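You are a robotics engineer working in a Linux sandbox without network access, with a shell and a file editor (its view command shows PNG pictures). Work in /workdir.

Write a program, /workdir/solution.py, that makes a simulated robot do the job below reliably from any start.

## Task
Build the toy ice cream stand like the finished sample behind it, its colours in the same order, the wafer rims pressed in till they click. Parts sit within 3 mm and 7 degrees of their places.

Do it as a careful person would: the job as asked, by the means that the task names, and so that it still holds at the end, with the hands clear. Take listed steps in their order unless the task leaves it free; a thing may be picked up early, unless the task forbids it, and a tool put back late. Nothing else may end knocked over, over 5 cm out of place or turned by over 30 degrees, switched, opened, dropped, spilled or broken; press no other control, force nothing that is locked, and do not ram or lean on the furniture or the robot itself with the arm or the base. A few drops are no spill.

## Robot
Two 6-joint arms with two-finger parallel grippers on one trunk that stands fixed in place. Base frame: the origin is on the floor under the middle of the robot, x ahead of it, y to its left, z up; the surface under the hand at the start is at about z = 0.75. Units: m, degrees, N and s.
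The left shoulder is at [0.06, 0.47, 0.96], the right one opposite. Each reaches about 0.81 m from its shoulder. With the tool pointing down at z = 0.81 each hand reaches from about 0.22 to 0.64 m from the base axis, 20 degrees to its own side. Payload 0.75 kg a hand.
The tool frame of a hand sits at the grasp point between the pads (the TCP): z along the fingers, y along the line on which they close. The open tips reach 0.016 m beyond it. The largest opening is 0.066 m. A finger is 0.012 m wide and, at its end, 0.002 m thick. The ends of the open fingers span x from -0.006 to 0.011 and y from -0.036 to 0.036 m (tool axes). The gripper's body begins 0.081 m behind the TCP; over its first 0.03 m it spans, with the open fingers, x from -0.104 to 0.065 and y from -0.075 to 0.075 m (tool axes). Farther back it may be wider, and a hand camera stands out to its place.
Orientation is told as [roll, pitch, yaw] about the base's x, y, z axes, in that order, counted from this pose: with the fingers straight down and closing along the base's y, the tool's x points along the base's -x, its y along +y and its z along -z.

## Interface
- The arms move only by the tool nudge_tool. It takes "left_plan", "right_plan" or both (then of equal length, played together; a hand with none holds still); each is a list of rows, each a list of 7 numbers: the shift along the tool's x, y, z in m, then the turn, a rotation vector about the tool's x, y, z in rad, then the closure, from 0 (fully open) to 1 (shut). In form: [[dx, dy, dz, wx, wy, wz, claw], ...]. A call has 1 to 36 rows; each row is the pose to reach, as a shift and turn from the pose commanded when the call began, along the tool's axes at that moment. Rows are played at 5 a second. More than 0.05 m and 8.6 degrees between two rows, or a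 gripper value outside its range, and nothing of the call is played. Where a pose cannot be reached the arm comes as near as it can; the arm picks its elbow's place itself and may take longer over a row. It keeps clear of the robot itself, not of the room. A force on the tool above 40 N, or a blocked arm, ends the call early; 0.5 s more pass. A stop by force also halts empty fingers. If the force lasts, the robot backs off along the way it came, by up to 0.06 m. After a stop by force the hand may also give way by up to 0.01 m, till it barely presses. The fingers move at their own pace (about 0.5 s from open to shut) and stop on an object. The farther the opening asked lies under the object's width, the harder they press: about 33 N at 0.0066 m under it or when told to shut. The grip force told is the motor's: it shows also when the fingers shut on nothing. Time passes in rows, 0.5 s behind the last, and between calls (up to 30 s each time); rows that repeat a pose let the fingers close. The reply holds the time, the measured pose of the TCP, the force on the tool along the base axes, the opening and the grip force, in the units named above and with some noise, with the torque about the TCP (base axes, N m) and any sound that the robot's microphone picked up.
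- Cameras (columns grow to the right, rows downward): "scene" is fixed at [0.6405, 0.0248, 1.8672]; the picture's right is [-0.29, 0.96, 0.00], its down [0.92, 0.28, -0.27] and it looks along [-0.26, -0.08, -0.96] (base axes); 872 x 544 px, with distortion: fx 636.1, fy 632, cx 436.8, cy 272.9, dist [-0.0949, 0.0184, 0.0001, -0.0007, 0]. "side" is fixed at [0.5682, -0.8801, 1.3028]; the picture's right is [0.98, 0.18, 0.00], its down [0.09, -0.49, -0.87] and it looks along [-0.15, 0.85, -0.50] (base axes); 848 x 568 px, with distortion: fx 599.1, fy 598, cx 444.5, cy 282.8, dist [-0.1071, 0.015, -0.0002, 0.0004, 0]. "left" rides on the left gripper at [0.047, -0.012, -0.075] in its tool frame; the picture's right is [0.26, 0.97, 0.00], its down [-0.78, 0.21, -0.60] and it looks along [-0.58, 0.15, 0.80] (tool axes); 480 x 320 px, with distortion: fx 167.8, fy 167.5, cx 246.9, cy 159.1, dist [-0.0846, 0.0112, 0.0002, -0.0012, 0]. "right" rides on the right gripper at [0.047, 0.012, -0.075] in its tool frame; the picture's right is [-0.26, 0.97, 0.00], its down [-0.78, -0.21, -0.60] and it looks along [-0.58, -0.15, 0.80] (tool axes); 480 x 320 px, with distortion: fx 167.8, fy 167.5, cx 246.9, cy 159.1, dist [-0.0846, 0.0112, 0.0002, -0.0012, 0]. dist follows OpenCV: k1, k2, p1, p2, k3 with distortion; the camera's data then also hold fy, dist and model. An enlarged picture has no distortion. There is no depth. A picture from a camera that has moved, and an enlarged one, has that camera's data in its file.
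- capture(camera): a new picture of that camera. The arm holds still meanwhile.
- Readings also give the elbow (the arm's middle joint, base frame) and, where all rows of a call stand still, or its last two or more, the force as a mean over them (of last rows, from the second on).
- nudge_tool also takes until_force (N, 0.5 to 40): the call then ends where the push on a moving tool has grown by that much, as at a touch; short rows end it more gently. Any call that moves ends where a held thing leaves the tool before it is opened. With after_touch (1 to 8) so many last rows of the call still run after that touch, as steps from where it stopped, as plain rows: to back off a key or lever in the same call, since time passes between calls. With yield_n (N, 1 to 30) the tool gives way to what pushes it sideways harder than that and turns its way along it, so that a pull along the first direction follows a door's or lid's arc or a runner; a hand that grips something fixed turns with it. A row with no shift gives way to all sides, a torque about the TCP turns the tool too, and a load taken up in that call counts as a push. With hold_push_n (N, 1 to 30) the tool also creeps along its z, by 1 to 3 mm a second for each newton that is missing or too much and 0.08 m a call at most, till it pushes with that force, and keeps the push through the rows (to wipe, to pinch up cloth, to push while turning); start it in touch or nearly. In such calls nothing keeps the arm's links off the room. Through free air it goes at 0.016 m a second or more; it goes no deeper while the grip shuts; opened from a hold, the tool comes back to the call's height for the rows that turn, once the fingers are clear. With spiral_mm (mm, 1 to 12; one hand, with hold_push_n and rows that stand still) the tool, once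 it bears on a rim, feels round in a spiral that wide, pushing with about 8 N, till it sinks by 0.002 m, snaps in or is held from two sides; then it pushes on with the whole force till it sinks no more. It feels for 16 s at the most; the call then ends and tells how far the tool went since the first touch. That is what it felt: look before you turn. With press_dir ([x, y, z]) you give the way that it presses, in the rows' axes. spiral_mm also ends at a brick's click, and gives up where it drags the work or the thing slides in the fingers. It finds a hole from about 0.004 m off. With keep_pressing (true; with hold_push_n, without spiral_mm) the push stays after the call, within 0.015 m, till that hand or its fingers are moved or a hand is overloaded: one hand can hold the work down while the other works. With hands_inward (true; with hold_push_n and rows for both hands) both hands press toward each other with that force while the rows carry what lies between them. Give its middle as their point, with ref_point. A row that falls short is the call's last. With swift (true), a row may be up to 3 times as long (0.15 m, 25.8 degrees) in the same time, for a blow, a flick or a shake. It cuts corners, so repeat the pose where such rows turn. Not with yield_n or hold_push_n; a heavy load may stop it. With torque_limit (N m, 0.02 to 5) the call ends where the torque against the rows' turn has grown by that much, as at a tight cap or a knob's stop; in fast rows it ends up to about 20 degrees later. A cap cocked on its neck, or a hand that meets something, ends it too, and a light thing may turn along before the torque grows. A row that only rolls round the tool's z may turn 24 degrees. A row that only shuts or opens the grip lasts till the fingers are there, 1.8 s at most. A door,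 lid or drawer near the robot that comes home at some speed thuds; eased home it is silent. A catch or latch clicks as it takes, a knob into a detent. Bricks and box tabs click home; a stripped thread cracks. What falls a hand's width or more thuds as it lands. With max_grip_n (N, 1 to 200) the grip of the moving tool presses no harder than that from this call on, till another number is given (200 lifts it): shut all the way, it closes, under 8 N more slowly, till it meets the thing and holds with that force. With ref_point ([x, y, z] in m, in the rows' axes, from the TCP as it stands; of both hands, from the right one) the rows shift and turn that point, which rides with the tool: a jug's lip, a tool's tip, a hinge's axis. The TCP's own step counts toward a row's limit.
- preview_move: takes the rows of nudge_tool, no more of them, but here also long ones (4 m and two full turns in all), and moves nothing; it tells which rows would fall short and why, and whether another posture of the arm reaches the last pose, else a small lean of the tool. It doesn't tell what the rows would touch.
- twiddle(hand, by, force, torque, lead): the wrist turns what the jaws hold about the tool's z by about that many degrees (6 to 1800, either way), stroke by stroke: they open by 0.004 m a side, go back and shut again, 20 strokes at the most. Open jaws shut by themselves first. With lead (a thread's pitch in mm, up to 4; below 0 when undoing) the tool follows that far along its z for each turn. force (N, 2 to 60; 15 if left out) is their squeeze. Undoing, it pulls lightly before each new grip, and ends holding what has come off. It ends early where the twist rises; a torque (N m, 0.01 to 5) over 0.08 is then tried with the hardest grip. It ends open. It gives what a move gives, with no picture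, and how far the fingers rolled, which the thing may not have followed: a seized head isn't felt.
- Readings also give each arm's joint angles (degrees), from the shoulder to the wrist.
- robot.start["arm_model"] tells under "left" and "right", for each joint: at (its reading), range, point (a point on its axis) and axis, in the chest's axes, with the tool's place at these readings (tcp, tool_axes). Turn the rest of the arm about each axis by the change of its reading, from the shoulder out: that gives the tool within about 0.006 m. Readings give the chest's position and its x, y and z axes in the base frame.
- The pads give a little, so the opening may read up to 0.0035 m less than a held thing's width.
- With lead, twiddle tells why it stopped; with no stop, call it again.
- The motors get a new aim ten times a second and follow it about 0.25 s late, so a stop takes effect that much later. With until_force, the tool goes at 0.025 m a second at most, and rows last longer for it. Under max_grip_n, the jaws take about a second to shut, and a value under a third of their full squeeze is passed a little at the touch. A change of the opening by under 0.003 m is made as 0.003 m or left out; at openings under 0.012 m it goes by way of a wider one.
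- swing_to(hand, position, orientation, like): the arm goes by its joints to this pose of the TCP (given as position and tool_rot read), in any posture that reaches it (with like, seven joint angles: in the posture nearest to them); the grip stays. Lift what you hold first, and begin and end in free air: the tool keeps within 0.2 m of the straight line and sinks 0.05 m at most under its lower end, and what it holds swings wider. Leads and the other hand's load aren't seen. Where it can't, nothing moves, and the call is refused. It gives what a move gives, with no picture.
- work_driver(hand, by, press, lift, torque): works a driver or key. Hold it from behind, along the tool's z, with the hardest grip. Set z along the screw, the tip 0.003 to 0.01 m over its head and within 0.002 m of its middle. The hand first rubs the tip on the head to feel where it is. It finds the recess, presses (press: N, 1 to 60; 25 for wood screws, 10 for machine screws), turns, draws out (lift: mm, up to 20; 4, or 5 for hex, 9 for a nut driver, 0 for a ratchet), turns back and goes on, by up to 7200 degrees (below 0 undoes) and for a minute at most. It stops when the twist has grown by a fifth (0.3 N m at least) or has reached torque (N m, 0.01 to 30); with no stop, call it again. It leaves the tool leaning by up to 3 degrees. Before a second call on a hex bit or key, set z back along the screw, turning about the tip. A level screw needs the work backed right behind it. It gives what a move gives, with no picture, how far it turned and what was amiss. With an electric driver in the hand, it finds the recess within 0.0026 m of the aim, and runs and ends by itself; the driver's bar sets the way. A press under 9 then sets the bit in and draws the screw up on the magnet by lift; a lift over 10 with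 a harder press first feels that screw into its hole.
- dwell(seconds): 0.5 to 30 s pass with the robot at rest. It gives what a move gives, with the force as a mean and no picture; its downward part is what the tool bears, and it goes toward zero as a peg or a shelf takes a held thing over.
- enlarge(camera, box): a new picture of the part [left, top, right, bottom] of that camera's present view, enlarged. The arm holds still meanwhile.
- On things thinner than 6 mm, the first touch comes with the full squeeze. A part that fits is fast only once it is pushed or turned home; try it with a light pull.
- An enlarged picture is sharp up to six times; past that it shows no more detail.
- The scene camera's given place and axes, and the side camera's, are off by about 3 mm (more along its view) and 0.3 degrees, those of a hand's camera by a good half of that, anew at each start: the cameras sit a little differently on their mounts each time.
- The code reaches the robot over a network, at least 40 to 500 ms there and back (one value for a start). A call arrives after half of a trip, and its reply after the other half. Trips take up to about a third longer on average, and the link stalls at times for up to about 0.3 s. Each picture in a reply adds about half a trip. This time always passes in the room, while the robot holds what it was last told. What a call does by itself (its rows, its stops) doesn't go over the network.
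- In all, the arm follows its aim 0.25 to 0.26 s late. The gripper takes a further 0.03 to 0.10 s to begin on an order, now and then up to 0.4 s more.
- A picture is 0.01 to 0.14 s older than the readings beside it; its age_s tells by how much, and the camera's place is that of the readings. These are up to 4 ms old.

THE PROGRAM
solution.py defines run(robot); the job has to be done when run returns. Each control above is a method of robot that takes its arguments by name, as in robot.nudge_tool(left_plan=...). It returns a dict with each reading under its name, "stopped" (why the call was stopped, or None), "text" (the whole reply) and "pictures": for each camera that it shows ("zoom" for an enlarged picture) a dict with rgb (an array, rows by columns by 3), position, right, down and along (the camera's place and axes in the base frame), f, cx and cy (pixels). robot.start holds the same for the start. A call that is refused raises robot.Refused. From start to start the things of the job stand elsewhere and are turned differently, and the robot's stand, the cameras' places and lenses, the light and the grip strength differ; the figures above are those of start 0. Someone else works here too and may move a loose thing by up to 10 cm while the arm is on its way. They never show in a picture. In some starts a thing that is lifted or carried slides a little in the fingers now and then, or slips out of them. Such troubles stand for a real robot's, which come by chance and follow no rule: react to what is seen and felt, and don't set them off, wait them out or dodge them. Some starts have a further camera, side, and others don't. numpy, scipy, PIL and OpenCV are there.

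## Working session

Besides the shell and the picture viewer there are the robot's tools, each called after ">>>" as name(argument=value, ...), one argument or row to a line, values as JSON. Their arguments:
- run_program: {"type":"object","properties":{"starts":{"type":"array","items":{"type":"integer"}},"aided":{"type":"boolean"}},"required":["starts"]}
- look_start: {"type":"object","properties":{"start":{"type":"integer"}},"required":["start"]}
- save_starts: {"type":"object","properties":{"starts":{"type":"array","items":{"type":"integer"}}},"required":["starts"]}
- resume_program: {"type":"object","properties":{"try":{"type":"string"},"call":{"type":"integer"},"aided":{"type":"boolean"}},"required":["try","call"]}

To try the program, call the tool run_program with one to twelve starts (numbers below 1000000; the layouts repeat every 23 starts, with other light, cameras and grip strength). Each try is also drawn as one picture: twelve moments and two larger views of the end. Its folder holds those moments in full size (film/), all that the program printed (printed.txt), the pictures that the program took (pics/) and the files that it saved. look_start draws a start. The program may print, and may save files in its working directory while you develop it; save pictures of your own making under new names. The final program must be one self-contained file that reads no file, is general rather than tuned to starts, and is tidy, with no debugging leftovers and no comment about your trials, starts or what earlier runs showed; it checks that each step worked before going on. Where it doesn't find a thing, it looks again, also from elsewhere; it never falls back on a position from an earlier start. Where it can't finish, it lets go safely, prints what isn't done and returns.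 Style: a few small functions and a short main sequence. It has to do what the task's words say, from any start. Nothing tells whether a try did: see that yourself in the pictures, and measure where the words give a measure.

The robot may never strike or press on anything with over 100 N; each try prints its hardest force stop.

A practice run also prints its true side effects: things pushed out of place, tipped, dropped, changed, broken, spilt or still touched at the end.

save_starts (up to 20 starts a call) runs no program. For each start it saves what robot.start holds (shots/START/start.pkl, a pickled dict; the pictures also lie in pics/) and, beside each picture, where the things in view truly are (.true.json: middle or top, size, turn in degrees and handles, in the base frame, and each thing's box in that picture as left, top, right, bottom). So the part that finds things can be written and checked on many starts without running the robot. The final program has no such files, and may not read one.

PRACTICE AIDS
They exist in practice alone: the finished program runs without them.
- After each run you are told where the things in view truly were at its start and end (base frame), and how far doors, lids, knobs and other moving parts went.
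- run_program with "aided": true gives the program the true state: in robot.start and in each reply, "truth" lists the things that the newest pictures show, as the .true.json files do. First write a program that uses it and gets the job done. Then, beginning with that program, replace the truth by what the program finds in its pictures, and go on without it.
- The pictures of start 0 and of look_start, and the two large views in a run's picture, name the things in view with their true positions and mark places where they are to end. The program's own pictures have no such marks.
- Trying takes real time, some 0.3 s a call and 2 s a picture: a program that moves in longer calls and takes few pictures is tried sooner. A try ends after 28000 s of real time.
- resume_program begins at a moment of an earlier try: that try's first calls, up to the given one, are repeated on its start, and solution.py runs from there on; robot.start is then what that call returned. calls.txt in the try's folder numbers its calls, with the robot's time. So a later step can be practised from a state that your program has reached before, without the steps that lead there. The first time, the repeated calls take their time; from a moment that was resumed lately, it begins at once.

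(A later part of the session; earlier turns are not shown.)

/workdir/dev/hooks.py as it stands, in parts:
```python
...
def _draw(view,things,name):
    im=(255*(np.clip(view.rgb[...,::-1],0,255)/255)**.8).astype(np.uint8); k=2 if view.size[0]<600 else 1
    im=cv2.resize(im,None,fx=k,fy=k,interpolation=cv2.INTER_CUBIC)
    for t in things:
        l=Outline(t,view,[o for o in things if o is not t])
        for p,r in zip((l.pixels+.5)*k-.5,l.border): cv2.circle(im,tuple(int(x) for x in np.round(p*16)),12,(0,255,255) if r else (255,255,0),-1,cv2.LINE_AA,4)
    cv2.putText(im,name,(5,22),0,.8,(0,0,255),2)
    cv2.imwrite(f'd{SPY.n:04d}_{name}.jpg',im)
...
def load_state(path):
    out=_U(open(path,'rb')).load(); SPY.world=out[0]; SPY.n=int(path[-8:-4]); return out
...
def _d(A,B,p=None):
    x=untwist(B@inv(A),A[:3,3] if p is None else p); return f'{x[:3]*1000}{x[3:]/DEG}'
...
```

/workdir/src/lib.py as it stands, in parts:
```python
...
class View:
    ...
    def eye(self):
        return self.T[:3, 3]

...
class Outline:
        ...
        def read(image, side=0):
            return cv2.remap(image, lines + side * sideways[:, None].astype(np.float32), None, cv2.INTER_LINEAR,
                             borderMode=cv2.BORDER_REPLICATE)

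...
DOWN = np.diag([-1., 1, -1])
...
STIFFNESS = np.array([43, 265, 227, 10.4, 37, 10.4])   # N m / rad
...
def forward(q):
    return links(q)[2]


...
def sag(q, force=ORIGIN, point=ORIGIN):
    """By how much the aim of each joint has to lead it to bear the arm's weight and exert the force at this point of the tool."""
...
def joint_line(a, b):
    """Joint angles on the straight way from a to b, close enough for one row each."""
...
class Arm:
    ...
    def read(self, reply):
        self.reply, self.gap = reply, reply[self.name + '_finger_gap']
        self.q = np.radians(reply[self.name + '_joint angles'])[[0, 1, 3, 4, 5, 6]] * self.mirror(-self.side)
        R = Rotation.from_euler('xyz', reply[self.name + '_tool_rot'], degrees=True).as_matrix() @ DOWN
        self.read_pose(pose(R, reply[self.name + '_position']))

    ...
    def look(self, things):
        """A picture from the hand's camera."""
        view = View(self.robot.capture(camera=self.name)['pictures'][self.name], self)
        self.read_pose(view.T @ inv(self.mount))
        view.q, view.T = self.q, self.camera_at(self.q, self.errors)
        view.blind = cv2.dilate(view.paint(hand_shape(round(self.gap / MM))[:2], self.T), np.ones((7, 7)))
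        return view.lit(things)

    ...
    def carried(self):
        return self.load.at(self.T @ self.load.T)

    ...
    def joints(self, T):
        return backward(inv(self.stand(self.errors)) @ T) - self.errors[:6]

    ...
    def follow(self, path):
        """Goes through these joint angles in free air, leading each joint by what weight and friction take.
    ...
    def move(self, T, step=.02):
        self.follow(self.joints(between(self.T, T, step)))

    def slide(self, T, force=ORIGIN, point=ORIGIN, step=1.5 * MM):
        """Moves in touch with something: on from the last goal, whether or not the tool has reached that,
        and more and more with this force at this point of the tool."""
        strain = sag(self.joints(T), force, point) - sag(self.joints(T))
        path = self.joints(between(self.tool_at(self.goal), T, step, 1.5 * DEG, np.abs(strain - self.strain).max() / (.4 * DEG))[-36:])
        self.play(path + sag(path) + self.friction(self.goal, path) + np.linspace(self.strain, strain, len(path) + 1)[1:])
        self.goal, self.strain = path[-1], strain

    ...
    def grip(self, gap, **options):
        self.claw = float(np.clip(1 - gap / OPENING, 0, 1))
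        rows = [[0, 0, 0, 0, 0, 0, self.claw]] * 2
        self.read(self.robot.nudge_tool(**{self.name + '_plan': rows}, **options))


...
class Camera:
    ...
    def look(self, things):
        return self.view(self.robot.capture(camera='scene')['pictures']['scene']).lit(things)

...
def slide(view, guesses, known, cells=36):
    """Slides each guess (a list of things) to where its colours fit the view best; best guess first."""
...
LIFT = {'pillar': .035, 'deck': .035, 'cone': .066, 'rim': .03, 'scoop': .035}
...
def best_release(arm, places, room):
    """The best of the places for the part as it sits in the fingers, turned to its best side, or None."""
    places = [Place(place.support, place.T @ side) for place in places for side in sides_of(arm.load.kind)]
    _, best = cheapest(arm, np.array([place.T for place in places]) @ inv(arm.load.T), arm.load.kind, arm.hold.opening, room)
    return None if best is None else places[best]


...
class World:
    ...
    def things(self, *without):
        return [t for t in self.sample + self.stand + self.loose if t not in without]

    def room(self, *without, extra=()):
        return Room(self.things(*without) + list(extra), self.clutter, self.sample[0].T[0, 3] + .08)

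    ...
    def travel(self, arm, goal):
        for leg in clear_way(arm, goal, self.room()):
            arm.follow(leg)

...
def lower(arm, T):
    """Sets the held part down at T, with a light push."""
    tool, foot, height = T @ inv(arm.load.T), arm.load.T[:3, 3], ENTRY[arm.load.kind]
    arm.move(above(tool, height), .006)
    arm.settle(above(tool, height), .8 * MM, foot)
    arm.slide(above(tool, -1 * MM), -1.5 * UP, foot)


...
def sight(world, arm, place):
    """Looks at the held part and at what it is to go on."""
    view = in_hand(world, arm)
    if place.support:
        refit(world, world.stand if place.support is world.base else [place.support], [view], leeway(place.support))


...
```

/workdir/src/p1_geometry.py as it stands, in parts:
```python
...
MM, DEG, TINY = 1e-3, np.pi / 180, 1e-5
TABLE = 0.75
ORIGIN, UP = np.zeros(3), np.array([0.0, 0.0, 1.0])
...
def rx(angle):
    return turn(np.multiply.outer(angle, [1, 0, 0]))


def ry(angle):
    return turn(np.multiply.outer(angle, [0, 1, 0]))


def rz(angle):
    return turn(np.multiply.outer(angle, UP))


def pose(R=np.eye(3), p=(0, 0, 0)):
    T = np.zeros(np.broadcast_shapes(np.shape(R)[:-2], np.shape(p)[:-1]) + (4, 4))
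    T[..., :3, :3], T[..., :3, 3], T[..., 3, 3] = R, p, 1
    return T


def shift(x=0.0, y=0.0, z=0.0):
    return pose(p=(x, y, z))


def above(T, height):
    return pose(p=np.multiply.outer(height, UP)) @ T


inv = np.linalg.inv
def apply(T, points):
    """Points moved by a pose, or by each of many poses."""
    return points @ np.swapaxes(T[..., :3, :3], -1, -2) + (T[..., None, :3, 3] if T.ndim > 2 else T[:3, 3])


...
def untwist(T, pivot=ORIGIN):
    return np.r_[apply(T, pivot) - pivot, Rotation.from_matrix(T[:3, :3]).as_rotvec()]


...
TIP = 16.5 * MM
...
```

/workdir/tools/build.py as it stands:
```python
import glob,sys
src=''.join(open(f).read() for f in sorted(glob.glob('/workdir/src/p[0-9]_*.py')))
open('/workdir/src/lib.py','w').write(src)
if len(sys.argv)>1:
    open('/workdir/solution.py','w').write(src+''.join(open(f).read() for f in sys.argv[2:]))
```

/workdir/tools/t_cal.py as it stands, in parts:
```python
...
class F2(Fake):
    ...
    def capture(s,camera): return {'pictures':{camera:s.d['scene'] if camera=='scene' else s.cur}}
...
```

```bash
cd /workdir; f=$(find runs/018_start6 -name log.txt); echo $f; head -190 $f | cut -c1-200
```

```text
runs/018_start6/log.txt
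   #64 survey new: [] missing []
      shares
      TRUE base [0.507, 0.05, 0.758] -90.0
#64 t=98 cpu=32 PICK cone brown [629.9 134.1 761.7] tilt 71 left w 54.8 lean 110 tool 39 q [-35.5  62.2  50.4  29.3  33.  -31.9]
   #74 refit cone [-0.1 -0.1  0.3][-0.  0. -0.] share 0.98
   #78 refit cone [ 0.  -0.  -0.1][-0.  0. -0.] share 0.91
   #86 in_hand gap 51.5/54.8 [-2.3  0.7  0.8][ 0.9 -2.  -2.1] share 0.78
#86 PUT 1 None [438.6 465.5 750.8]
   #91 in_hand gap 51.1/54.8 [-0.4  0.2 -0.2][1.1 5.  0.5] share 0.83
   #91 lower q [  1.6  28.3 101.8 -11.   83.  164.4] tool 36
      #92 at [ 1.1 -1.6 21.4][ 0.2 -0.1 -0.4] F [-4.2 -0.2  1.4] gap 51.1
      #93 at [-0.2 -0.2 19.8][-0.1  0.  -0. ] F [ 0.9 -1.2  1.3] gap 51.1
      #94 at [ 0.3 -0.1  0.3][-0.2  0.  -0.2] F [-2.1 -0.3  6.4] gap 51.1
   #95 in_hand gap 51.1/54.8 [ 0.1  0.1 -0.3][0.4 2.2 0.7] share 0.81
   off_place 0.3 3.1 [ 0.9 -0.1  3.1][ 0.7 -2.  -0.8]
   #99 refit cone [ 0.3 -1.3 -1.3][-0.4  1.2 -1.5] share 0.95
   #102 survey new: [('rim', [303.0, 480.0, 759.0], 0)] missing []
      shares
      TRUE base [0.507, 0.05, 0.758] -90.0
#102 t=177 cpu=35 PICK pillar red [ 288.1 -107.7  790. ] tilt 0 left w 23.8 lean 20 tool 20 q [-70.   53.5  56.4   3.7  50.5   7.7]
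   #112 refit pillar [-0.   0.2  0. ][-0.  -0.  -0.2] share 0.74
   #115 refit pillar [0.5 0.5 0. ][ 0.  -0.   0.1] share 0.70
   #123 in_hand gap 23.0/23.8 [-1.9  0.7 -1.1][ 0.4 -0.8 -0. ] share 1.00
#123 PUT 1 base [507.8 158.  754.3]
   #126 in_hand gap 23.0/23.8 [-0.1  0.1  0.1][0.1 0.2 0.3] share 0.98
   #126 refit base [ 0.3 -0.4  0. ][-0.  0.  0.] share 0.83
   #126 lower q [-38.1  34.4  84.6   9.7  42.5  -6.6] tool 19
      #127 at [-2.6  2.8 24.6][ 9.8  5.7 -0.2] F [-5.7  5.9  0.6] gap 23.0
      #128 at [-2.7  3.4 18.1][10.5  5.9 -0.2] F [-5.   5.2 -0.2] gap 23.0
      #129 at [-2.9  2.8 13.3][10.1  5.9  0.2] F [-1.4  1.3  2.8] gap 23.0
      #130 at [ 0.4  0.9 11.1][10.5  6.2  0.4] F [-4.7  7.7  2.3] gap 23.0
      #131 at [-1.4  1.2  1.3][3.7 2.7 0.7] F [ 7.  -5.2 -0.4] gap 23.0
      #132 at [-0.6  0.8  0.4][-0.1  0.4  0.6] F [ 1.8 -3.2  4.5] gap 23.0
   #133 in_hand gap 23.0/23.8 [ 0.2 -0.1  0.1][ 0.1  0.5 -0.1] share 0.94
   #133 refit base [-0.3 -1.9  0. ][-0.   0.   0.6] share 0.73
   off_place 2.6 0.7 [0.1 2.3 0.4][-0.1  0.9  0.1]
   #137 refit pillar [-0.1  0.1 -0.8][ 0.1 -0.7  0.4] share 1.00
   #137 refit base [-0.5  1.8  0. ][-0.   0.  -0.1] share 0.86
   off_place 0.8 0.4 [ 0.3  0.5 -0.3][0.  0.2 0.6]
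   #139 survey new: [] missing []
      shares pi-1:1.00
      TRUE base [0.506, 0.05, 0.758] -89.0 pi(-108,-0,44;0,0)
#139 t=229 cpu=37 PICK pillar red [ 355.8 -109.7  790.1] tilt 0 right w 23.8 lean -10 tool 10 q [  52.6   29.3  100.9   -4.9   38.6 -166.8]
   #144 refit pillar [-0.   0.1 -0. ][-0. -0. -1.] share 0.95
   #146 refit pillar [-0.  -0.1 -0. ][-0.  -0.   0.2] share 0.80
   #152 in_hand gap 23.0/23.8 [-2.2  0.3 -1.4][ 0.4 -0.2 -0.1] share 1.00
#152 PUT 1 base [507.3 -58.4 754.3]
   #156 in_hand gap 23.0/23.8 [ 0.4  0.1 -0.4][ 0.2  0.  -0. ] share 0.56
   #156 refit base [-1.2  1.1  0. ][0.  0.  0.1] share 0.89
   #156 lower q [  44.4   53.7   46.9   -4.6   68.7 -166.2] tool 10
      #157 at [ 2.8  2.5 12.9][ 9.9 -5.5 -0.1] F [ 6.1  6.6 -1.8] gap 23.0
      #158 at [ 1.4  3.  13.2][10.6 -5.8 -0.1] F [ 6.9  6.1 -2.4] gap 23.0
      #159 at [ 1.1  2.4 14.5][10.3 -5.8 -0.1] F [ 0.   1.1 -3.6] gap 23.0
      #160 at [ 2.2  3.6 16.6][10.5 -5.9 -0. ] F [-0.7 -1.9 -2.6] gap 23.0
      #161 at [ 4.1  5.7 16.7][10.8 -6.2 -0.2] F [-0.7 -0.1  1.4] gap 23.0
      #162 at [-0.9 -0.7  9.8][10.6 -5.7 -0.1] F [ 6.5  8.8 -3.1] gap 23.0
      #163 at [-1.7 -1.2  7.8][ 3.3 -1.8 -0.2] F [-5.8 -6.7  0.9] gap 23.0
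      #164 at [-0.9 -1.3  0.8][-0.1  0.5 -0.3] F [ -9.4 -10.2   2.1] gap 23.0
   #165 in_hand gap 23.0/23.8 [ 1.4  0.2 -1. ][0.3 0.7 0. ] share 0.65
   #165 refit base [-0.3 -1.1  0. ][ 0.   0.  -0.1] share 0.91
   off_place 2.2 2.3 [1.7 1.5 2.2][ 0.3  0.1 -0.1]
   #169 refit pillar [-1.2 -2.2 -0.3][-1.9  1.6  1.2] share 0.54
   #169 refit base [ 0.9  1.2 -0. ][-0.   0.   0.3] share 0.87
   off_place 0.9 2.5 [-1.  -1.9  1.9][-1.6  1.7  0.7]
   #172 survey new: [] missing []
      shares pi-1:1.00 pi1:0.50
      TRUE base [0.506, 0.05, 0.758] -89.0 pi(108,0,44;-1,0) pi(-109,-0,44;0,0)
#172 t=279 cpu=39 PICK deck teal [304.8  65.  756.8] tilt 0 left w 55.8 lean -20 tool 20 q [-63.8  55.   60.9  11.2  83.7  17.9]
   #178 refit deck [ 0.2 -0.   0.1][-0. -0.  0.] share 1.00
   #180 refit deck [0.2 0.1 0.1][ 0.  0. -0.] share 1.00
   #186 in_hand gap 55.3/55.8 [0.2 0.5 0. ][ 0.2 -0.2 -0.1] share 1.00
#186 PUT 1 base [506.2  50.9 818.4]
   #191 in_hand gap 55.3/55.8 [-0.1  0.1  0. ][ 0.2 -0.1  0.1] share 1.00
   #191 refit base [0.2 0.1 0. ][ 0.  -0.  -0.2] share 0.54
   #191 lower q [ -39.5   49.4   51.   -11.5   67.7 -121.7] tool 20
      #192 at [-0.2 -0.2 17.9][0.  0.3 0.5] F [-3.2  3.6  0.3] gap 55.3
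      #193 at [-0.4 -0.4 17.9][-0.1  0.2  0.1] F [-1.6  1.5 -0.2] gap 55.3
      #194 at [ 0.3 -0.7 17.9][-0.2 -0.   0.1] F [ 1.2 -1.4  0.4] gap 55.3
      #195 at [ 0.2 -0.7 17.7][-0.2 -0.   0.1] F [ 0.7 -0.9  0.3] gap 55.3
      #196 at [ 0.2 -0.6 17.4][-0.2 -0.   0.1] F [ 0.3 -0.8  1.4] gap 55.3
      #197 at [-0.5 -0.2 17.1][-0.1  0.2  0. ] F [-5.2  4.  -0.3] gap 55.3
      #198 at [-1.3  0.3 16. ][ 0.1  0.4 -0.1] F [-8.6  7.   0.4] gap 55.3
      #199 at [ 1.  -0.4  1.1][-0.2 -0.3  0.1] F [-2.3  1.   4.3] gap 55.3
   #200 in_hand gap 55.3/55.8 [ 0. -0. -0.][-0.1 -0.1 -0. ] share 0.98
   #200 refit base [0.5 0.  0. ][ 0.  -0.  -0.1] share 0.59
   off_place 0.5 1.2 [0.4 0.3 0.8][-0.1 -0.3  0.2]
   #204 refit deck [ 0.2 -0.9  0.1][-0.2  0.3  0.1] share 0.99
   #204 refit base [-0.3 -0.3 -0. ][-0.  0.  0.] share 0.55
   off_place 1.0 1.5 [ 0.9 -0.4  0.9][-0.3  0.   0.2]
   #206 survey new: [] missing []
      shares pi-1:0.00 pi1:0.00 de0:1.00
      TRUE base [0.506, 0.05, 0.758] -89.0 de(0,1,73;0,0) pi(108,0,44;0,0) pi(-108,1,44;0,0)
#206 t=328 cpu=42 PICK cone brown [424.6 189.2 762.7] tilt 72 left w 54.8 lean 50 tool 22 q [-53.3  41.4  86.8  29.9  60.7  63.8]
   #211 refit cone [ 0.1 -0.1  1. ][-1.2 -0.6  0.4] share 0.94
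   #213 refit cone [ 0.  -0.   0.6][ 0.4 -0.1 -0. ] share 0.64
   #218 in_hand gap 51.1/54.8 [-0.2  0.5  1.8][  3.3 -12.4  -0.4] share 0.99
#218 PUT 1 base [506.2 118.7 776.3]
   #223 in_hand gap 51.1/54.8 [-0.1  0.   0.3][0.4 0.  0.1] share 0.73
   #223 refit base [ 0.8 -0.6  0. ][ 0.   0.  -0.1] share 0.96
   #223 lower q [-27.9  44.9  55.7 -32.8  80.1 102.4] tool 38
      #224 at [ 0.3 -1.3 20.4][ 0.1  0.  -0.1] F [ 0.4 -1.1  2.3] gap 51.1
      #225 at [-2.5 -0.5 15.3][0.2 0.4 0.1] F [ 7.7 -4.3 -1.4] gap 51.1
      #226 at [-3.3 -0.6 16.7][ 0.1  0.6 -0.1] F [-1.9  1.1 -2.2] gap 51.1
      #227 at [-2.1 -1.  17.6][ 0.1  0.3 -0.2] F [-1.4  0.5 -2.8] gap 51.1
      #228 at [-1.8 -1.  17.9][ 0.1  0.3 -0.2] F [-1.8  1.7 -1.6] gap 51.1
      #229 at [-0.3 -1.1 17. ][0.  0.  0.1] F [ 8.4 -4.5 -0.8] gap 51.1
      #230 at [-1.7 -0.7 17. ][ 0.1  0.3 -0.1] F [-1.  -0.4 -3.6] gap 51.1
      #231 at [-0.4  0.3  0.6][ 0.2 -0.2  0.2] F [-1.   0.5  5. ] gap 51.0
   #232 in_hand gap 51.0/54.8 [-0.2  0.   0.5][ 0.4 -0.1  0.5] share 0.70
   #232 refit base [-0.5  0.4  0. ][ 0.  -0.   0.2] share 0.54
   off_place 1.2 1.0 [-0.9 -0.8  1. ][ 0.  -0.  -0.8]
   #236 refit cone [ 0.6 -0.5 -1.6][ 1.  -2.   2.4] share 0.79
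   #236 refit base [-0.6 -0.1  0. ][-0.  -0.  -0.2] share 0.76
   off_place 2.2 1.8 [ 0.  -1.2 -0.7][ 1.  -2.   1.8]
   #238 survey new: [] missing []
      shares pi-1:0.00 pi1:0.00 de0:0.88 co-1:0.48
      TRUE base [0.506, 0.05, 0.758] -89.0 de(-1,0,73;0,0) pi(107,0,44;-1,0) pi(-109,1,44;0,0) co(-69,0,61;0,0)
#238 t=376 cpu=45 PICK cone brown [432.2  71.  762.4] tilt 71 left w 54.8 lean 50 tool 21 q [ -48.2   35.9   97.5    2.2   25.8 -168.5]
   #244 refit cone [0.  0.  0.6][ 0.  0. -0.] share 0.97
   #246 refit cone [ 0.  -0.   0.3][-0.1  0.2  0.1] share 0.99
   #253 in_hand gap 51.2/54.8 [1.5 1.  0.5][-1.3  0.4  0.4] share 0.94
#253 PUT 1 base [506.7 -17.6 776.5]
   #257 in_hand gap 51.2/54.8 [-2.1 -0.1  3.6][-0.7 -0.3 -0.5] share 0.80
   #257 refit base [ 0.2  0.9 -0. ][0.  0.  0.4] share 0.85
   #257 lower q [-45.8  38.3  74.5 -30.8  22.1  46.5] tool 50
      #258 at [-0.6 -1.7 20.6][ 0.1  0.  -0.2] F [-0.3 -0.8  2.1] gap 51.2
      #259 at [ 0.3 -1.1 19.7][ 0.  -0.3 -0.3] F [ 2.3 -2.2 -2.4] gap 51.2
      #260 at [ 0.1 -0.5 19.2][ 0.2 -0.3 -0.2] F [ 3.5 -2.8 -1.9] gap 51.2
      #261 at [ 0.1 -0.6 19.3][ 0.1 -0.2 -0.2] F [ 4.1 -3.7 -0.4] gap 51.2
      #262 at [-0.6 -1.8 19.8][-0.4  0.2  0.1] F [ 3.  -3.3 -0.1] gap 51.2
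      #263 at [-0.  -0.5 19.2][ 0.1 -0.3 -0.3] F [ 3.7 -3.1 -2.4] gap 51.2
      #264 at [ 0.2  0.3 18.9][ 0.1 -0.   0.1] F [ 2.4 -2.6 -2. ] gap 51.2
      #265 at [ 0.4 -0.6  1.9][-0.2 -0.3 -0.1] F [-2.8  1.2  6. ] gap 51.2
   #266 in_hand gap 51.2/54.8 [ 0.2  0.4 -0.2][-0.3 -0.2 -0.1] share 0.86
   #266 refit base [ 0. -0. -0.][-0. -0.  0.] share 0.24
Trying again: the base is not where it was
#266 PUT 63 rack [538.3 281.1 768.2]
   #271 in_hand gap 51.1/54.8 [ 1.2 -0.1 -1.7][-2.4  0.5 -0.8] share 1.00
   #271 lower q [ -55.8   40.    73.9   -8.3   48.  -134.7] tool 22
      #272 at [ 1.5 -1.  23.7][-0.1 -0.2  0. ] F [1.5 0.5 1.3] gap 51.0
      #273 at [ 1.7 -0.9 22.7][-0.2 -0.4  0.1] F [ 1.3 -0.5  2. ] gap 51.0
      #274 at [ 1.3 -0.6 22.4][-0.2 -0.3  0.1] F [-1.2  2.5  0.5] gap 51.0
      #275 at [ 0.2 -1.5 22.4][-0.4  0.1  0.3] F [0.  1.7 1.1] gap 51.0
      #276 at [ 0.5 -1.7 22.6][-0.5 -0.   0.3] F [-0.1  0.8  1.3] gap 51.0
      #277 at [-0.2 -0.9 21.9][-0.3  0.2  0.3] F [-2.3  3.7  1.2] gap 51.0
      #278 at [ 1.3 -0.6 21.6][-0.1 -0.3  0.1] F [-0.6  1.3  2. ] gap 51.0
      #279 at [-0.9  0.1  1.2][-0.1  0.1  0.1] F [-0.1 -1.   4.9] gap 51.0
   #280 in_hand gap 51.0/54.8 [-0.1  0.2  0.2][-0.7 -0.4 -0.6] share 1.00
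   off_place 1.6 1.1 [-1.4  0.7  0.5][0.1 1.  0.4]
   #284 refit cone [0.2 0.  0.4][ 0.  -0.4  0.5] share 0.97
   #287 survey new: [] missing []
      shares pi-1:0.00 pi1:0.00 de0:0.88 co-1:0.36
      TRUE base [0.506, 0.051, 0.758] -89.0 de(1,1,73;0,0) pi(109,0,44;0,0) pi(-107,1,44;0,0) co(-67,1,61;0,0)
#287 t=452 cpu=49 PICK cone brown [410.4 448.7 763. ] tilt 73 left w 54.8 lean 40 tool 33 q [-25.   17.5 144.6 104.5  26.   36.1]
   #292 refit cone [-1.3  0.  -0.3][-0.6  1.4 -0.2] share 0.92
   #295 refit cone [ 0.1 -0.2  0.6][-0.1 -0.1  0. ] share 0.83
   #300 in_hand gap 51.9/54.8 [1.5 1.  3.4][0.1 0.9 0.1] share 0.95
#300 PUT 1 base [507.4 -16.7 776.5]
   #309 in_hand gap 51.9/54.8 [-0.   0.2  0.4][-0.1 -0.1 -0.2] share 0.84
   #309 refit base [ 1.2 -1.1 -0. ][ 0.  0. -0.] share 0.83
   #309 lower q [-46.8  41.1  64.4 -10.1  35.3  25.9] tool 41
      #310 at [ 1.8 -0.1 25.9][-0.4 -0.2  0.5] F [ 0.1 -0.9  1.9] gap 51.9
      #311 at [ 1.3  0.1 24.2][-0.1 -0.4 -0. ] F [-0.3 -0.5  1.4] gap 51.9
      #312 at [ 1.  -0.9 23.1][-0.3 -0.2  0. ] F [-2.5  2.7  0.7] gap 51.9
      #313 at [ 0.5 -0.7 22.4][-0.4 -0.2 -0. ] F [ 0.7 -1.8  1.9] gap 51.9
      #314 at [-0.7  0.7 20.4][ 0.   0.1 -0.2] F [-5.9  6.7  0.1] gap 51.9
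      #315 at [ 0.8  1.  20.7][ 0.1 -0.2  0. ] F [-4.7  5.4  1.2] gap 51.9
      #316 at [ 1.2  0.6 20.6][-0.  -0.3  0.1] F [-5.5  4.9  0.4] gap 51.9
      #317 at [ 0.6  1.2 -0.2][-0.2 -0.3  0.2] F [ 0.1 -0.4  3.7] gap 51.9
   #318 in_hand gap 51.9/54.8 [-0.4  0.   0.7][ 0.2 -0.4  0.3] share 0.77
   #318 refit base [-0.8  1.6  0. ][-0.  -0.  -0.6] share 0.70
   off_place 2.3 0.4 [ 2.  -1.9 -0.1][-0.5 -0.5  0.4]
   #322 refit cone [-1.1  0.5 -0.1][ 0.4  1.  -0.2] share 0.85
   #322 refit base [ 0.5 -0.1  0. ][-0.   0.   0.2] share 0.91
   off_place 1.3 0.4 [ 0.2 -1.2 -0.2][-0.   0.5  0. ]
   #324 survey new: [] missing []
      shares pi-1:0.00 pi1:0.00 de0:0.76 co-1:0.61 co1:0.50
      TRUE base [0.506, 0.051, 0.758] -89.0 de(-0,0,73;0,0) pi(108,0,44;0,0) pi(-108,1,44;0,0) co(-68,0,61;0,0) co(68,-0,61;0,0)
#324 t=507 cpu=51 PICK cone brown [368.4 -50.3 762.7] tilt 72 left w 54.8 lean 40 tool 32 q [ -53.2   45.4   82.4  -32.    32.2 -111.6]
   #330 refit cone [0.1 0.1 0.9][-0.2 -1.1 -0.1] share 0.96
   #336 refit cone [-0. -0.  0.][ 0.  -0.2 -0.1] share 0.96
   #342 in_hand gap 51.7/54.8 [1.  1.1 1.6][-0.1  0.9 -0.6] share 0.99
#342 PUT 1 base [507.5  51.7 776.5]
   #346 in_hand gap 51.7/54.8 [0.1 0.1 0. ][-0.4 -0.1 -0.5] share 0.78
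   #346 refit base [ 0.3 -0.6 -0. ][0.  0.  1.1] share 0.64
   #346 lower q [-41.1  32.   80.5 -20.3  31.   41.6] tool 41
      #347 at [ 1.9  0.4 23.6][-0.3 -0.   0.4] F [ 1.5 -0.7  2.6] gap 51.7
      #348 at [ 1.6  0.7 22.2][-0.2 -0.   0.5] F [ 0.5 -0.2  1.8] gap 51.7
      #349 at [ 1.7  0.7 22. ][-0.2 -0.2  0.3] F [-0.2 -0.1  0.7] gap 51.7
      #350 at [ 0.6  1.6 21.3][ 0.2 -0.3 -0.2] F [-3.7  4.1  0.1] gap 51.7
```

```bash
cd /workdir && sed -n 191,260p runs/018_start6/log.txt | cut -c1-260; ls runs/018_start6 | tail -32 | tr '\n' ' '
```

```text
      #351 at [ 0.1 -0.8 22.2][-0.4 -0.  -0.1] F [-2.2  1.8  1.7] gap 51.7
      #352 at [ 2.2 -0.1 22.5][-0.1 -0.6 -0. ] F [-1.1  0.9  0.9] gap 51.7
      #353 at [ 1.2  0.1 22.1][-0.1 -0.3 -0.2] F [-0.8  0.1  1.3] gap 51.7
      #354 at [-0.4  1.4  0.7][ 0.2 -0.3  0.1] F [-1.   1.   2.2] gap 51.7
   #355 in_hand gap 51.7/54.8 [-0.3 -0.2  0.3][ 0.4 -0.3  0.1] share 0.77
   #355 refit base [-2.1  1.4 -0. ][-0.  -0.  -0.7] share 0.56
   off_place 1.6 1.0 [ 1.1 -1.5  0.8][-0.4 -0.2  0.5]
   #359 refit cone [-0.9 -0.  -0.1][ 0.3  1.2 -0.9] share 0.94
   #359 refit base [ 1.8 -1.3  0.1][-0.   0.  -0.4] share 0.87
   off_place 1.0 1.0 [-1.7 -0.2  0.6][-0.1  1.   0. ]
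   #361 survey new: [] missing []
      shares pi-1:0.00 pi1:0.00 de0:0.65 co-1:0.41 co1:0.59 co0:0.36
      TRUE base [0.506, 0.051, 0.758] -89.0 de(-0,0,73;0,0) pi(108,0,44;0,0) pi(-108,1,44;0,0) co(-68,0,61;0,0) co(68,-0,61;0,0) co(-0,0,61;0,0)
#361 t=561 cpu=56 PICK rim tan [302.8 480.4 758.9] tilt 0 left w 50.9 lean 30 tool 30 q [ -25.7   17.2  146.3   64.1   36.3 -149.3]
   #365 refit rim [ 0.  -0.1  0.1][-0.  -0.   0.2] share 0.94
   #367 refit rim [ 0.1 -0.   0.1][-0.  -0.   0.1] share 0.74
   #372 in_hand gap 49.8/50.9 [-0.1  0.4 -0.4][-0.6  0.3  0.1] share 1.00
#372 PUT 1 base [507.9 -16.7 837.6]
   #376 in_hand gap 49.8/50.9 [2.6 0.  3.6][0.4 0.8 0.1] share 0.98
   #376 refit base [-0.2 -0.2  0.1][-0.   0.   0.2] share 0.84
   #376 lower q [-52.7  50.7  48.7  18.3  52.9 -23.8] tool 30
      #377 at [ 1.2  0.8 13.8][ 0.1  0.  -0.2] F [ 0.9 -0.3  1.7] gap 49.8
      #378 at [ 1.4  0.8 12.7][-0.2 -0.   0. ] F [ 1.6 -2.4 -0.3] gap 49.8
      #379 at [ 0.6  1.8 13.2][0.2 0.1 0.2] F [-4.8  7.  -0.6] gap 49.8
      #380 at [ 1.2  0.3 13.7][-0.1 -0.1  0.2] F [ 3.  -3.3  0.6] gap 49.8
      #381 at [ 1.2 -0.1 13.7][-0.3 -0.2  0.1] F [ 3.4 -3.8  1. ] gap 49.8
      #382 at [ 1.1  0.  13.5][-0.2 -0.1  0.1] F [ 0.6 -1.6  0.9] gap 49.8
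      #383 at [ 1.1  0.  13.4][-0.2 -0.1  0.1] F [ 0.1 -0.1  0.9] gap 49.8
      #384 at [ 1.9 -1.2  2. ][-0.5 -0.4  0.3] F [ 2.2 -2.3  7.4] gap 49.8
   #385 in_hand gap 49.8/50.9 [ 0.1  0.  -0.2][ 0.2  0.3 -0.2] share 1.00
   #385 refit base [ 1.5 -1.   0.1][-0.  0. -0.] share 0.81
   off_place 0.4 2.4 [-0.3 -0.4  2.1][-0.6  0.1  0.3]
      #386 at [-0.1 -0.9  2. ][-1.3  1.5  1.1] F [-3.5  5.5  6.8] gap 49.8
      #387 at [-0.6 -0.9  1.8][-1.9  2.5  1.9] F [-0.7  4.1 13.5] gap 49.8
      #388 at [-1.6 -1.   1.4][-2.6  3.4  2.2] F [ 3.5 -0.6 20. ] gap 49.8
      #389 at [-4.3 -0.4 -0.7][-3.1  4.9  2.9] F [ 5.5 -0.2 24.5] gap 50.3
      #390 at [-11.7  -1.3  -5.2][-3.7  7.4  3.7] F [ 5.2 -1.4 30.4] gap 50.3
      #391 at [-12.1  -1.2  -8.7][-3.4  7.9  4. ] F [-6.   7.2 -0.5] gap 48.6
   #396 in_hand gap 48.6/50.9 [ 0. -0.  0.][ 0.  0. -0.] share 0.03
Trying again: the rim does not sit in the fingers as it should
#396 PUT 60 None [410. 349. 750.]
   #402 in_hand gap 47.2/50.9 [ 0. -0.  0.][ 0.  0. -0.] share 0.00
Trying again: the rim does not sit in the fingers as it should
#402 PUT 60 None [410. 349. 750.]
   #404 in_hand gap 47.0/50.9 [ 0. -0.  0.][ 0.  0. -0.] share 0.00
Trying again: the rim does not sit in the fingers as it should
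#404 PUT 60 None [410. 349. 750.]
   #406 in_hand gap 47.0/50.9 [ 0. -0.  0.][ 0.  0. -0.] share 0.00
Trying again: the rim does not sit in the fingers as it should
#406 PUT 60 None [410. 349. 750.]
   #408 in_hand gap 47.0/50.9 [ 0. -0.  0.][ 0.  0. -0.] share 0.00
Trying again: the rim does not sit in the fingers as it should
#408 PUT 60 None [410. 349. 750.]
   #410 in_hand gap 47.0/50.9 [ 0. -0.  0.][ 0.  0. -0.] share 0.02
Trying again: the rim does not sit in the fingers as it should
#410 PUT 60 None [410. 349. 750.]
   #412 in_hand gap 47.0/50.9 [ 0. -0.  0.][ 0.  0. -0.] share 0.00
Trying again: the rim does not sit in the fingers as it should
#412 PUT 60 None [410. 349. 750.]
   #414 in_hand gap 47.0/50.9 [ 0. -0.  0.][ 0.  0. -0.] share 0.00
Trying again: the rim does not sit in the fingers as it should
#414 PUT 60 None [410. 349. 750.]
   #416 in_hand gap 47.0/50.9 [ 0. -0.  0.][ 0.  0. -0.] share 0.00
Trying again: the rim does not sit in the fingers as it should
#416 PUT 60 None [410. 349. 750.]
   #418 in_hand gap 47.0/50.9 [ 0. -0.  0.][ 0.  0. -0.] share 0.00
Trying again: the rim does not sit in the fingers as it should
#418 PUT 60 None [410. 349. 750.]
   #420 in_hand gap 47.0/50.9 [ 0. -0.  0.][ 0.  0. -0.] share 0.00
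Trying again: the rim does not sit in the fingers as it should
printed.txt put0086.pkl put0123.pkl put0152.pkl put0186.pkl put0218.pkl put0253.pkl put0266.pkl put0300.pkl put0342.pkl put0372.pkl put0396.pkl put0402.pkl put0404.pkl put0406.pkl put0408.pkl put0410.pkl put0412.pkl put0414.pkl put0416.pkl put0418.pkl put0420.pkl solution.py survey0063.pkl survey0100.pkl survey0138.pkl survey0171.pkl survey0205.pkl survey0237.pkl survey0284.pkl survey0323.pkl survey0360.pkl 
```

```bash
cd /workdir && cat > dev/x1.py <<'E'

def experiment(robot):
    world,arm,places=load_state('/workdir/runs/018_start6/put0372.pkl')
    place = best_release(arm, places, world.room())
    hover = above(place.T, LIFT['rim']) @ inv(arm.load.T)
    world.travel(arm, arm.joints(hover)); sight(world, arm, place)
    lower(arm, place.T)
    T, foot = arm.T, arm.load.T[:3, 3]
    np.set_printoptions(precision=2); SPY.verbose=True
    for force in (3,6,9,12,15,18,21):
        arm.slide(T, -force * UP, foot)
        r=arm.reply; F=np.array(r['left_contact_force']); M=np.array(r['left_wrist_torque'])
        Ts=forward(arm.q+np.vstack([np.eye(6)*TINY])); T0=forward(arm.q); J=np.array([untwist(t@inv(T0),T0[:3,3]) for t in Ts])/TINY
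        print('R',force,_d(place.T,arm.carried.T),'F',F,M,'\nR   lead',(arm.aim-arm.q-sag(arm.q))/DEG,'ff',arm.strain/DEG,'dq',(arm.q-arm.goal)/DEG,'\nR   tau',-J@np.r_[F,M],'want',arm.strain*STIFFNESS)
        print([k for k in r if not k.startswith(('left','right'))],repr(r['text'][:300]) if force in(3,21) else '')
        v=arm.look(world.things()); _draw(v,[arm.carried],'p')
    robot.capture(camera='side')
E
python tools/build.py x dev/hooks.py dev/x1.py
```

```text
(no output)
```

>>> resume_program(
  try="018_start6",
  call=372,
  aided=true,
)

```text
start 6: the program ran to its end; ended at 606 s after 27 calls; force stops 0; side effects: ice ring is still touched; picture: runs/019_start6/film.png
truly, at the start (base frame, m): stand base middle [0.507, 0.05, 0.758], turned -90.0 degrees; cone deck middle [0.304, 0.064, 0.755], turned -79.0 degrees; stand pillar middle [0.356, -0.11, 0.79], turned 100.0 degrees; stand pillar middle [0.289, -0.109, 0.79], turned 167.0 degrees; wafer cone middle [0.423, 0.188, 0.762], turned -65.0 degrees; ice cream scoop middle [0.448, -0.339, 0.776], turned 96.0 degrees; wafer cone middle [0.629, 0.134, 0.762], turned 75.0 degrees; ice cream scoop middle [0.671, -0.165, 0.776], turned 54.0 degrees; wafer cone middle [0.432, 0.07, 0.762], turned -171.0 degrees; ice cream scoop middle [0.425, -0.153, 0.776], turned 109.0 degrees; wafer rim middle [0.329, 0.389, 0.758], turned -104.0 degrees; wafer rim middle [0.332, 0.286, 0.758], turned -88.0 degrees; wafer rim middle [0.427, 0.265, 0.758], turned -70.0 degrees; wooden cone stand middle [0.537, 0.35, 0.783], turned -90.0 degrees; peg board middle [0.537, -0.25, 0.759], turned -90.0 degrees
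truly, at the end (base frame, m): stand base middle [0.506, 0.051, 0.758], turned -89.0 degrees; cone deck middle [0.505, 0.05, 0.823], turned 91.0 degrees; stand pillar middle [0.507, -0.057, 0.794], turned 91.0 degrees; stand pillar middle [0.504, 0.159, 0.794], turned -149.0 degrees; wafer cone middle [0.504, 0.118, 0.811], turned -89.0 degrees; ice cream scoop middle [0.448, -0.339, 0.776], turned 96.0 degrees; wafer cone middle [0.506, -0.018, 0.81], turned 31.0 degrees; ice cream scoop middle [0.671, -0.165, 0.776], turned 54.0 degrees; wafer cone middle [0.505, 0.05, 0.811], turned -29.0 degrees; ice cream scoop middle [0.425, -0.153, 0.776], turned 109.0 degrees; wafer rim middle [0.506, -0.017, 0.847], turned 153.0 degrees; wafer rim middle [0.332, 0.286, 0.758], turned -88.0 degrees; wafer rim middle [0.427, 0.265, 0.758], turned -70.0 degrees; peg board middle [0.537, -0.25, 0.759], turned -90.0 degrees; approved sample middle [0.752, 0.05, 0.846], turned -90.0 degrees; crocodile tail middle [0.324, -0.6, 0.77], turned -94.0 degrees

END calls 399 clock 605.4 cpu 1
```

```bash
cd /workdir && cat runs/019*/log.txt | cut -c1-500
```

```text
   #376 in_hand gap 49.8/50.9 [2.6 0.1 2.9][-0.3  0.9 -0. ] share 0.98
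   #376 refit base [-0.4 -0.   0.1][-0.   0.   0.2] share 0.90
   #376 lower q [-52.6  50.7  48.2  18.4  53.  -23.9] tool 31
      #377 at [ 1.3  1.1 11.5][ 0.5 -0.2  0.2] F [ 0.1 -0.9  1.1] gap 49.8
      #378 at [ 0.8  0.8 11.3][ 0.3 -0.1  0.2] F [ 4.9 -4.7 -0.6] gap 49.8
      #379 at [ 0.2  0.7 11.1][0.2 0.1 0.2] F [ 2.9 -4.7 -1.8] gap 49.8
      #380 at [-0.3  1.4 10.5][0.3 0.3 0.3] F [-1.4  3.1 -1.3] gap 49.8
      #381 at [-1.  -0.9 10.8][-0.2  0.5 -0. ] F [ 1.8 -3.7 -1.2] gap 49.8
      #382 at [0.1 1.1 9.5][ 0.4 -0.1 -0.1] F [ 5.5 -6.8 -0.3] gap 49.8
      #383 at [ 0.9 -0.6 13.2][-0.1 -0.   0.1] F [-2.6  3.4 -1.3] gap 49.8
      #384 at [ 1.4 -0.7  2.7][-0.4 -0.2  0.2] F [-3.2  4.   7.4] gap 49.8
      #385 {} None 
R 3 [ 1.1  -0.71  3.  ][-0.53  0.27  0.51] F [-3.3  6.   2.1] [ 0.01 -0.11 -0.04] 
R   lead [-0.01  0.11  0.4  -0.19 -0.18 -0.24] ff [ 0.    0.43  0.3  -0.86  0.42 -0.02] dq [ 0.1   0.13 -0.42 -0.57  0.49  0.07] 
R   tau [-0.98  0.8  -0.71 -0.27 -0.97 -0.06] want [ 0.    1.99  1.18 -0.16  0.27 -0.  ]
['stopped', 'text', 'clock', 'chest position', 'chest axes', 'truth', 'pictures'] 'clock: 596.5\nleft_position: [0.5024, -0.0259, 0.8642]\nleft_tool_rot: [6.2, -32.6, -37.4]\nleft_contact_force: [-3.3, 6.0, 2.1]\nleft_wrist_torque: [0.01, -0.11, -0.04]\nleft_finger_gap: 0.0498\nleft_grip_force: 27.3\nleft_joint angles: [52.5, 51.9, 0.0, 51.0, -18.9, 48.5, 25.8]\nleft_elbow: [0.226, 0.2541'
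      #387 {} None 
R 6 [ 1.56 -1.12  3.06][-1.13  0.71  0.94] F [ 0.6 -0.2  4.7] [ 0.21  0.01 -0.02] 
R   lead [-0.2   0.49  0.82 -0.36  0.34 -0.13] ff [ 0.    0.86  0.59 -1.71  0.84 -0.05] dq [ 0.28  0.17 -0.55 -1.24  0.39 -0.06] 
R   tau [-0.19  3.    1.79 -0.39  0.33 -0.12] want [ 0.    3.99  2.35 -0.31  0.54 -0.01]
['stopped', 'text', 'clock', 'chest position', 'chest axes', 'truth', 'pictures'] 
      #389 {} None 
R 9 [ 0.67 -0.99  2.47][-1.43  1.17  1.22] F [ 4.7 -4.3  9.8] [ 0.14 -0.02 -0.02] 
R   lead [-0.27  0.99  0.95 -0.72  0.78 -0.04] ff [ 0.    1.29  0.89 -2.57  1.26 -0.07] dq [ 0.36  0.1  -0.38 -1.74  0.37 -0.18] 
R   tau [-0.41  7.    5.2  -0.76  1.83 -0.09] want [ 0.    5.98  3.53 -0.47  0.81 -0.01]
['stopped', 'text', 'clock', 'chest position', 'chest axes', 'truth', 'pictures'] 
      #391 {} None 
R 12 [-0.36 -0.73  2.4 ][-1.68  1.85  1.62] F [ 2.2  0.  11.1] [ 0.01 -0.24 -0.01] 
R   lead [-0.38  1.43  1.37 -0.88  0.82  0.01] ff [ 0.    1.72  1.19 -3.43  1.67 -0.09] dq [ 0.46  0.1  -0.5  -2.43  0.75 -0.25] 
R   tau [-1.08  7.62  4.78 -0.93  1.29 -0.07] want [ 0.    7.97  4.7  -0.62  1.08 -0.02]
['stopped', 'text', 'clock', 'chest position', 'chest axes', 'truth', 'pictures'] 
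      #393 {} None 
R 15 [-0.79 -0.58  2.37][-1.79  2.3   1.89] F [ 3.3 -0.8 12.8] [-0.02 -0.35 -0.09] 
R   lead [-0.45  1.78  1.93 -1.29  0.86 -0.01] ff [ 0.    2.15  1.48 -4.29  2.09 -0.12] dq [ 0.54  0.18 -0.77 -2.88  1.13 -0.25] 
R   tau [-1.19  8.96  5.84 -1.15  1.76 -0.15] want [ 0.    9.97  5.88 -0.78  1.35 -0.02]
['stopped', 'text', 'clock', 'chest position', 'chest axes', 'truth', 'pictures'] 
      #395 {} None 
R 18 [-0.97 -0.18  2.5 ][-2.11  2.75  2.17] F [ 2.  1. 16.] [ 0.   -0.48 -0.13] 
R   lead [-0.61  2.28  2.18 -1.57  1.22 -0.04] ff [ 0.    2.59  1.78 -5.14  2.51 -0.14] dq [ 0.7   0.1  -0.71 -3.45  1.19 -0.24] 
R   tau [-1.3  10.92  6.62 -1.37  1.73 -0.23] want [ 0.   11.96  7.06 -0.93  1.62 -0.03]
['stopped', 'text', 'clock', 'chest position', 'chest axes', 'truth', 'pictures'] 
      #397 {} None 
R 21 [-2.05 -0.22  1.62][-2.55  3.64  2.63] F [ 2.7  1.4 18.8] [-0.02 -0.48 -0.17] 
R   lead [-0.78  2.63  2.63 -1.42  1.35 -0.05] ff [ 0.    3.02  2.08 -6.    2.93 -0.16] dq [ 0.87  0.19 -0.87 -4.45  1.48 -0.26] 
R   tau [-1.78 12.79  7.74 -1.56  2.01 -0.26] want [ 0.   13.95  8.23 -1.09  1.89 -0.03]
['stopped', 'text', 'clock', 'chest position', 'chest axes', 'truth', 'pictures'] 'clock: 605.4\nleft_position: [0.5007, -0.024, 0.862]\nleft_tool_rot: [2.0, -31.0, -33.0]\nleft_contact_force: [2.7, 1.4, 18.8]\nleft_wrist_torque: [-0.02, -0.48, -0.17]\nleft_finger_gap: 0.0498\nleft_grip_force: 26.8\nleft_joint angles: [51.7, 51.9, 0.0, 50.7, -15.0, 49.4, 26.1]\nleft_elbow: [0.2291, 0.2561'
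```

```bash
cd /workdir && cat > dev/x1.py <<'E'

def experiment(robot):
    world,=load_state('/workdir/runs/018_start6/survey0063.pkl'); arm=world.arms[0]
    global STIFFNESS
    STIFFNESS=np.array([120,265,220,45,80,30.])
    arm.grip(0); rng=np.random.default_rng(0); D=[]; foot=UP*TIP
    for R,p in ((rx(30*DEG),(.42,.60)),(ry(-35*DEG)@rx(-25*DEG)@rz(.5),(.5,.58)),(ry(20*DEG),(.40,.58))):
        T=pose(R@DOWN,(*p,TABLE))@shift(z=-TIP)
        arm.follow(joint_line(arm.q,arm.joints(above(T,.1)))); arm.move(above(T,.01)); arm.slide(T,-5*UP,foot); T=arm.T
        for k in range(22):
            N=rng.uniform(5,28); F=np.r_[rng.uniform(-.3,.3,2)*N,-N]
            arm.slide(T,F,foot)
            r=robot.dwell(seconds=.5); arm.read(r); Fr=np.array(r['left_contact_force']); M=np.array(r['left_wrist_torque'])
            Ts=forward(arm.q+np.vstack([np.eye(6)*TINY])); T0=forward(arm.q); J=np.array([untwist(t@inv(T0),T0[:3,3]) for t in Ts])/TINY
            D.append((arm.aim-arm.q-sag(arm.q),-J@np.r_[Fr,M],arm.strain*STIFFNESS,arm.q-arm.goal,F,Fr,untwist(arm.T@inv(T),apply(T,foot))))
        arm.slide(T); arm.move(above(T,.1))
    pickle.dump(D,open('k.pkl','wb'))
E
python tools/build.py x dev/hooks.py dev/x1.py
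```

```text
(no output)
```

>>> resume_program(
  try="018_start6",
  call=63,
  aided=true,
)

```text
start 6: the program ran to its end; ended at 319 s after 148 calls; force stops 0; side effects: none; picture: runs/020_start6/film.png
truly, at the start (base frame, m): stand base middle [0.507, 0.05, 0.758], turned -90.0 degrees; cone deck middle [0.304, 0.064, 0.755], turned -79.0 degrees; stand pillar middle [0.356, -0.11, 0.79], turned 100.0 degrees; stand pillar middle [0.289, -0.109, 0.79], turned 167.0 degrees; wafer cone middle [0.423, 0.188, 0.762], turned -65.0 degrees; ice cream scoop middle [0.448, -0.339, 0.776], turned 96.0 degrees; wafer cone middle [0.629, 0.134, 0.762], turned 75.0 degrees; ice cream scoop middle [0.671, -0.165, 0.776], turned 54.0 degrees; wafer cone middle [0.432, 0.07, 0.762], turned -171.0 degrees; ice cream scoop middle [0.425, -0.153, 0.776], turned 109.0 degrees; wafer rim middle [0.329, 0.389, 0.758], turned -104.0 degrees; wafer rim middle [0.332, 0.286, 0.758], turned -88.0 degrees; wafer rim middle [0.427, 0.265, 0.758], turned -70.0 degrees; wooden cone stand middle [0.537, 0.35, 0.783], turned -90.0 degrees; peg board middle [0.537, -0.25, 0.759], turned -90.0 degrees
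truly, at the end (base frame, m): stand base middle [0.507, 0.05, 0.758], turned -90.0 degrees; cone deck middle [0.304, 0.064, 0.755], turned -79.0 degrees; stand pillar middle [0.356, -0.11, 0.79], turned 100.0 degrees; stand pillar middle [0.289, -0.109, 0.79], turned 167.0 degrees; wafer cone middle [0.423, 0.188, 0.762], turned -65.0 degrees; ice cream scoop middle [0.448, -0.339, 0.776], turned 96.0 degrees; wafer cone middle [0.629, 0.134, 0.762], turned 75.0 degrees; ice cream scoop middle [0.671, -0.165, 0.776], turned 54.0 degrees; wafer cone middle [0.432, 0.07, 0.762], turned -171.0 degrees; ice cream scoop middle [0.425, -0.153, 0.776], turned 109.0 degrees; wafer rim middle [0.329, 0.389, 0.758], turned -104.0 degrees; wafer rim middle [0.332, 0.286, 0.758], turned -88.0 degrees; wafer rim middle [0.427, 0.265, 0.758], turned -70.0 degrees; end cap middle [0.458, 0.785, 0.76], turned -90.0 degrees; wooden cone stand middle [0.537, 0.35, 0.783], turned -90.0 degrees; crocodile tail middle [0.324, -0.6, 0.77], turned -94.0 degrees

END calls 211 clock 318.9 cpu 0
```

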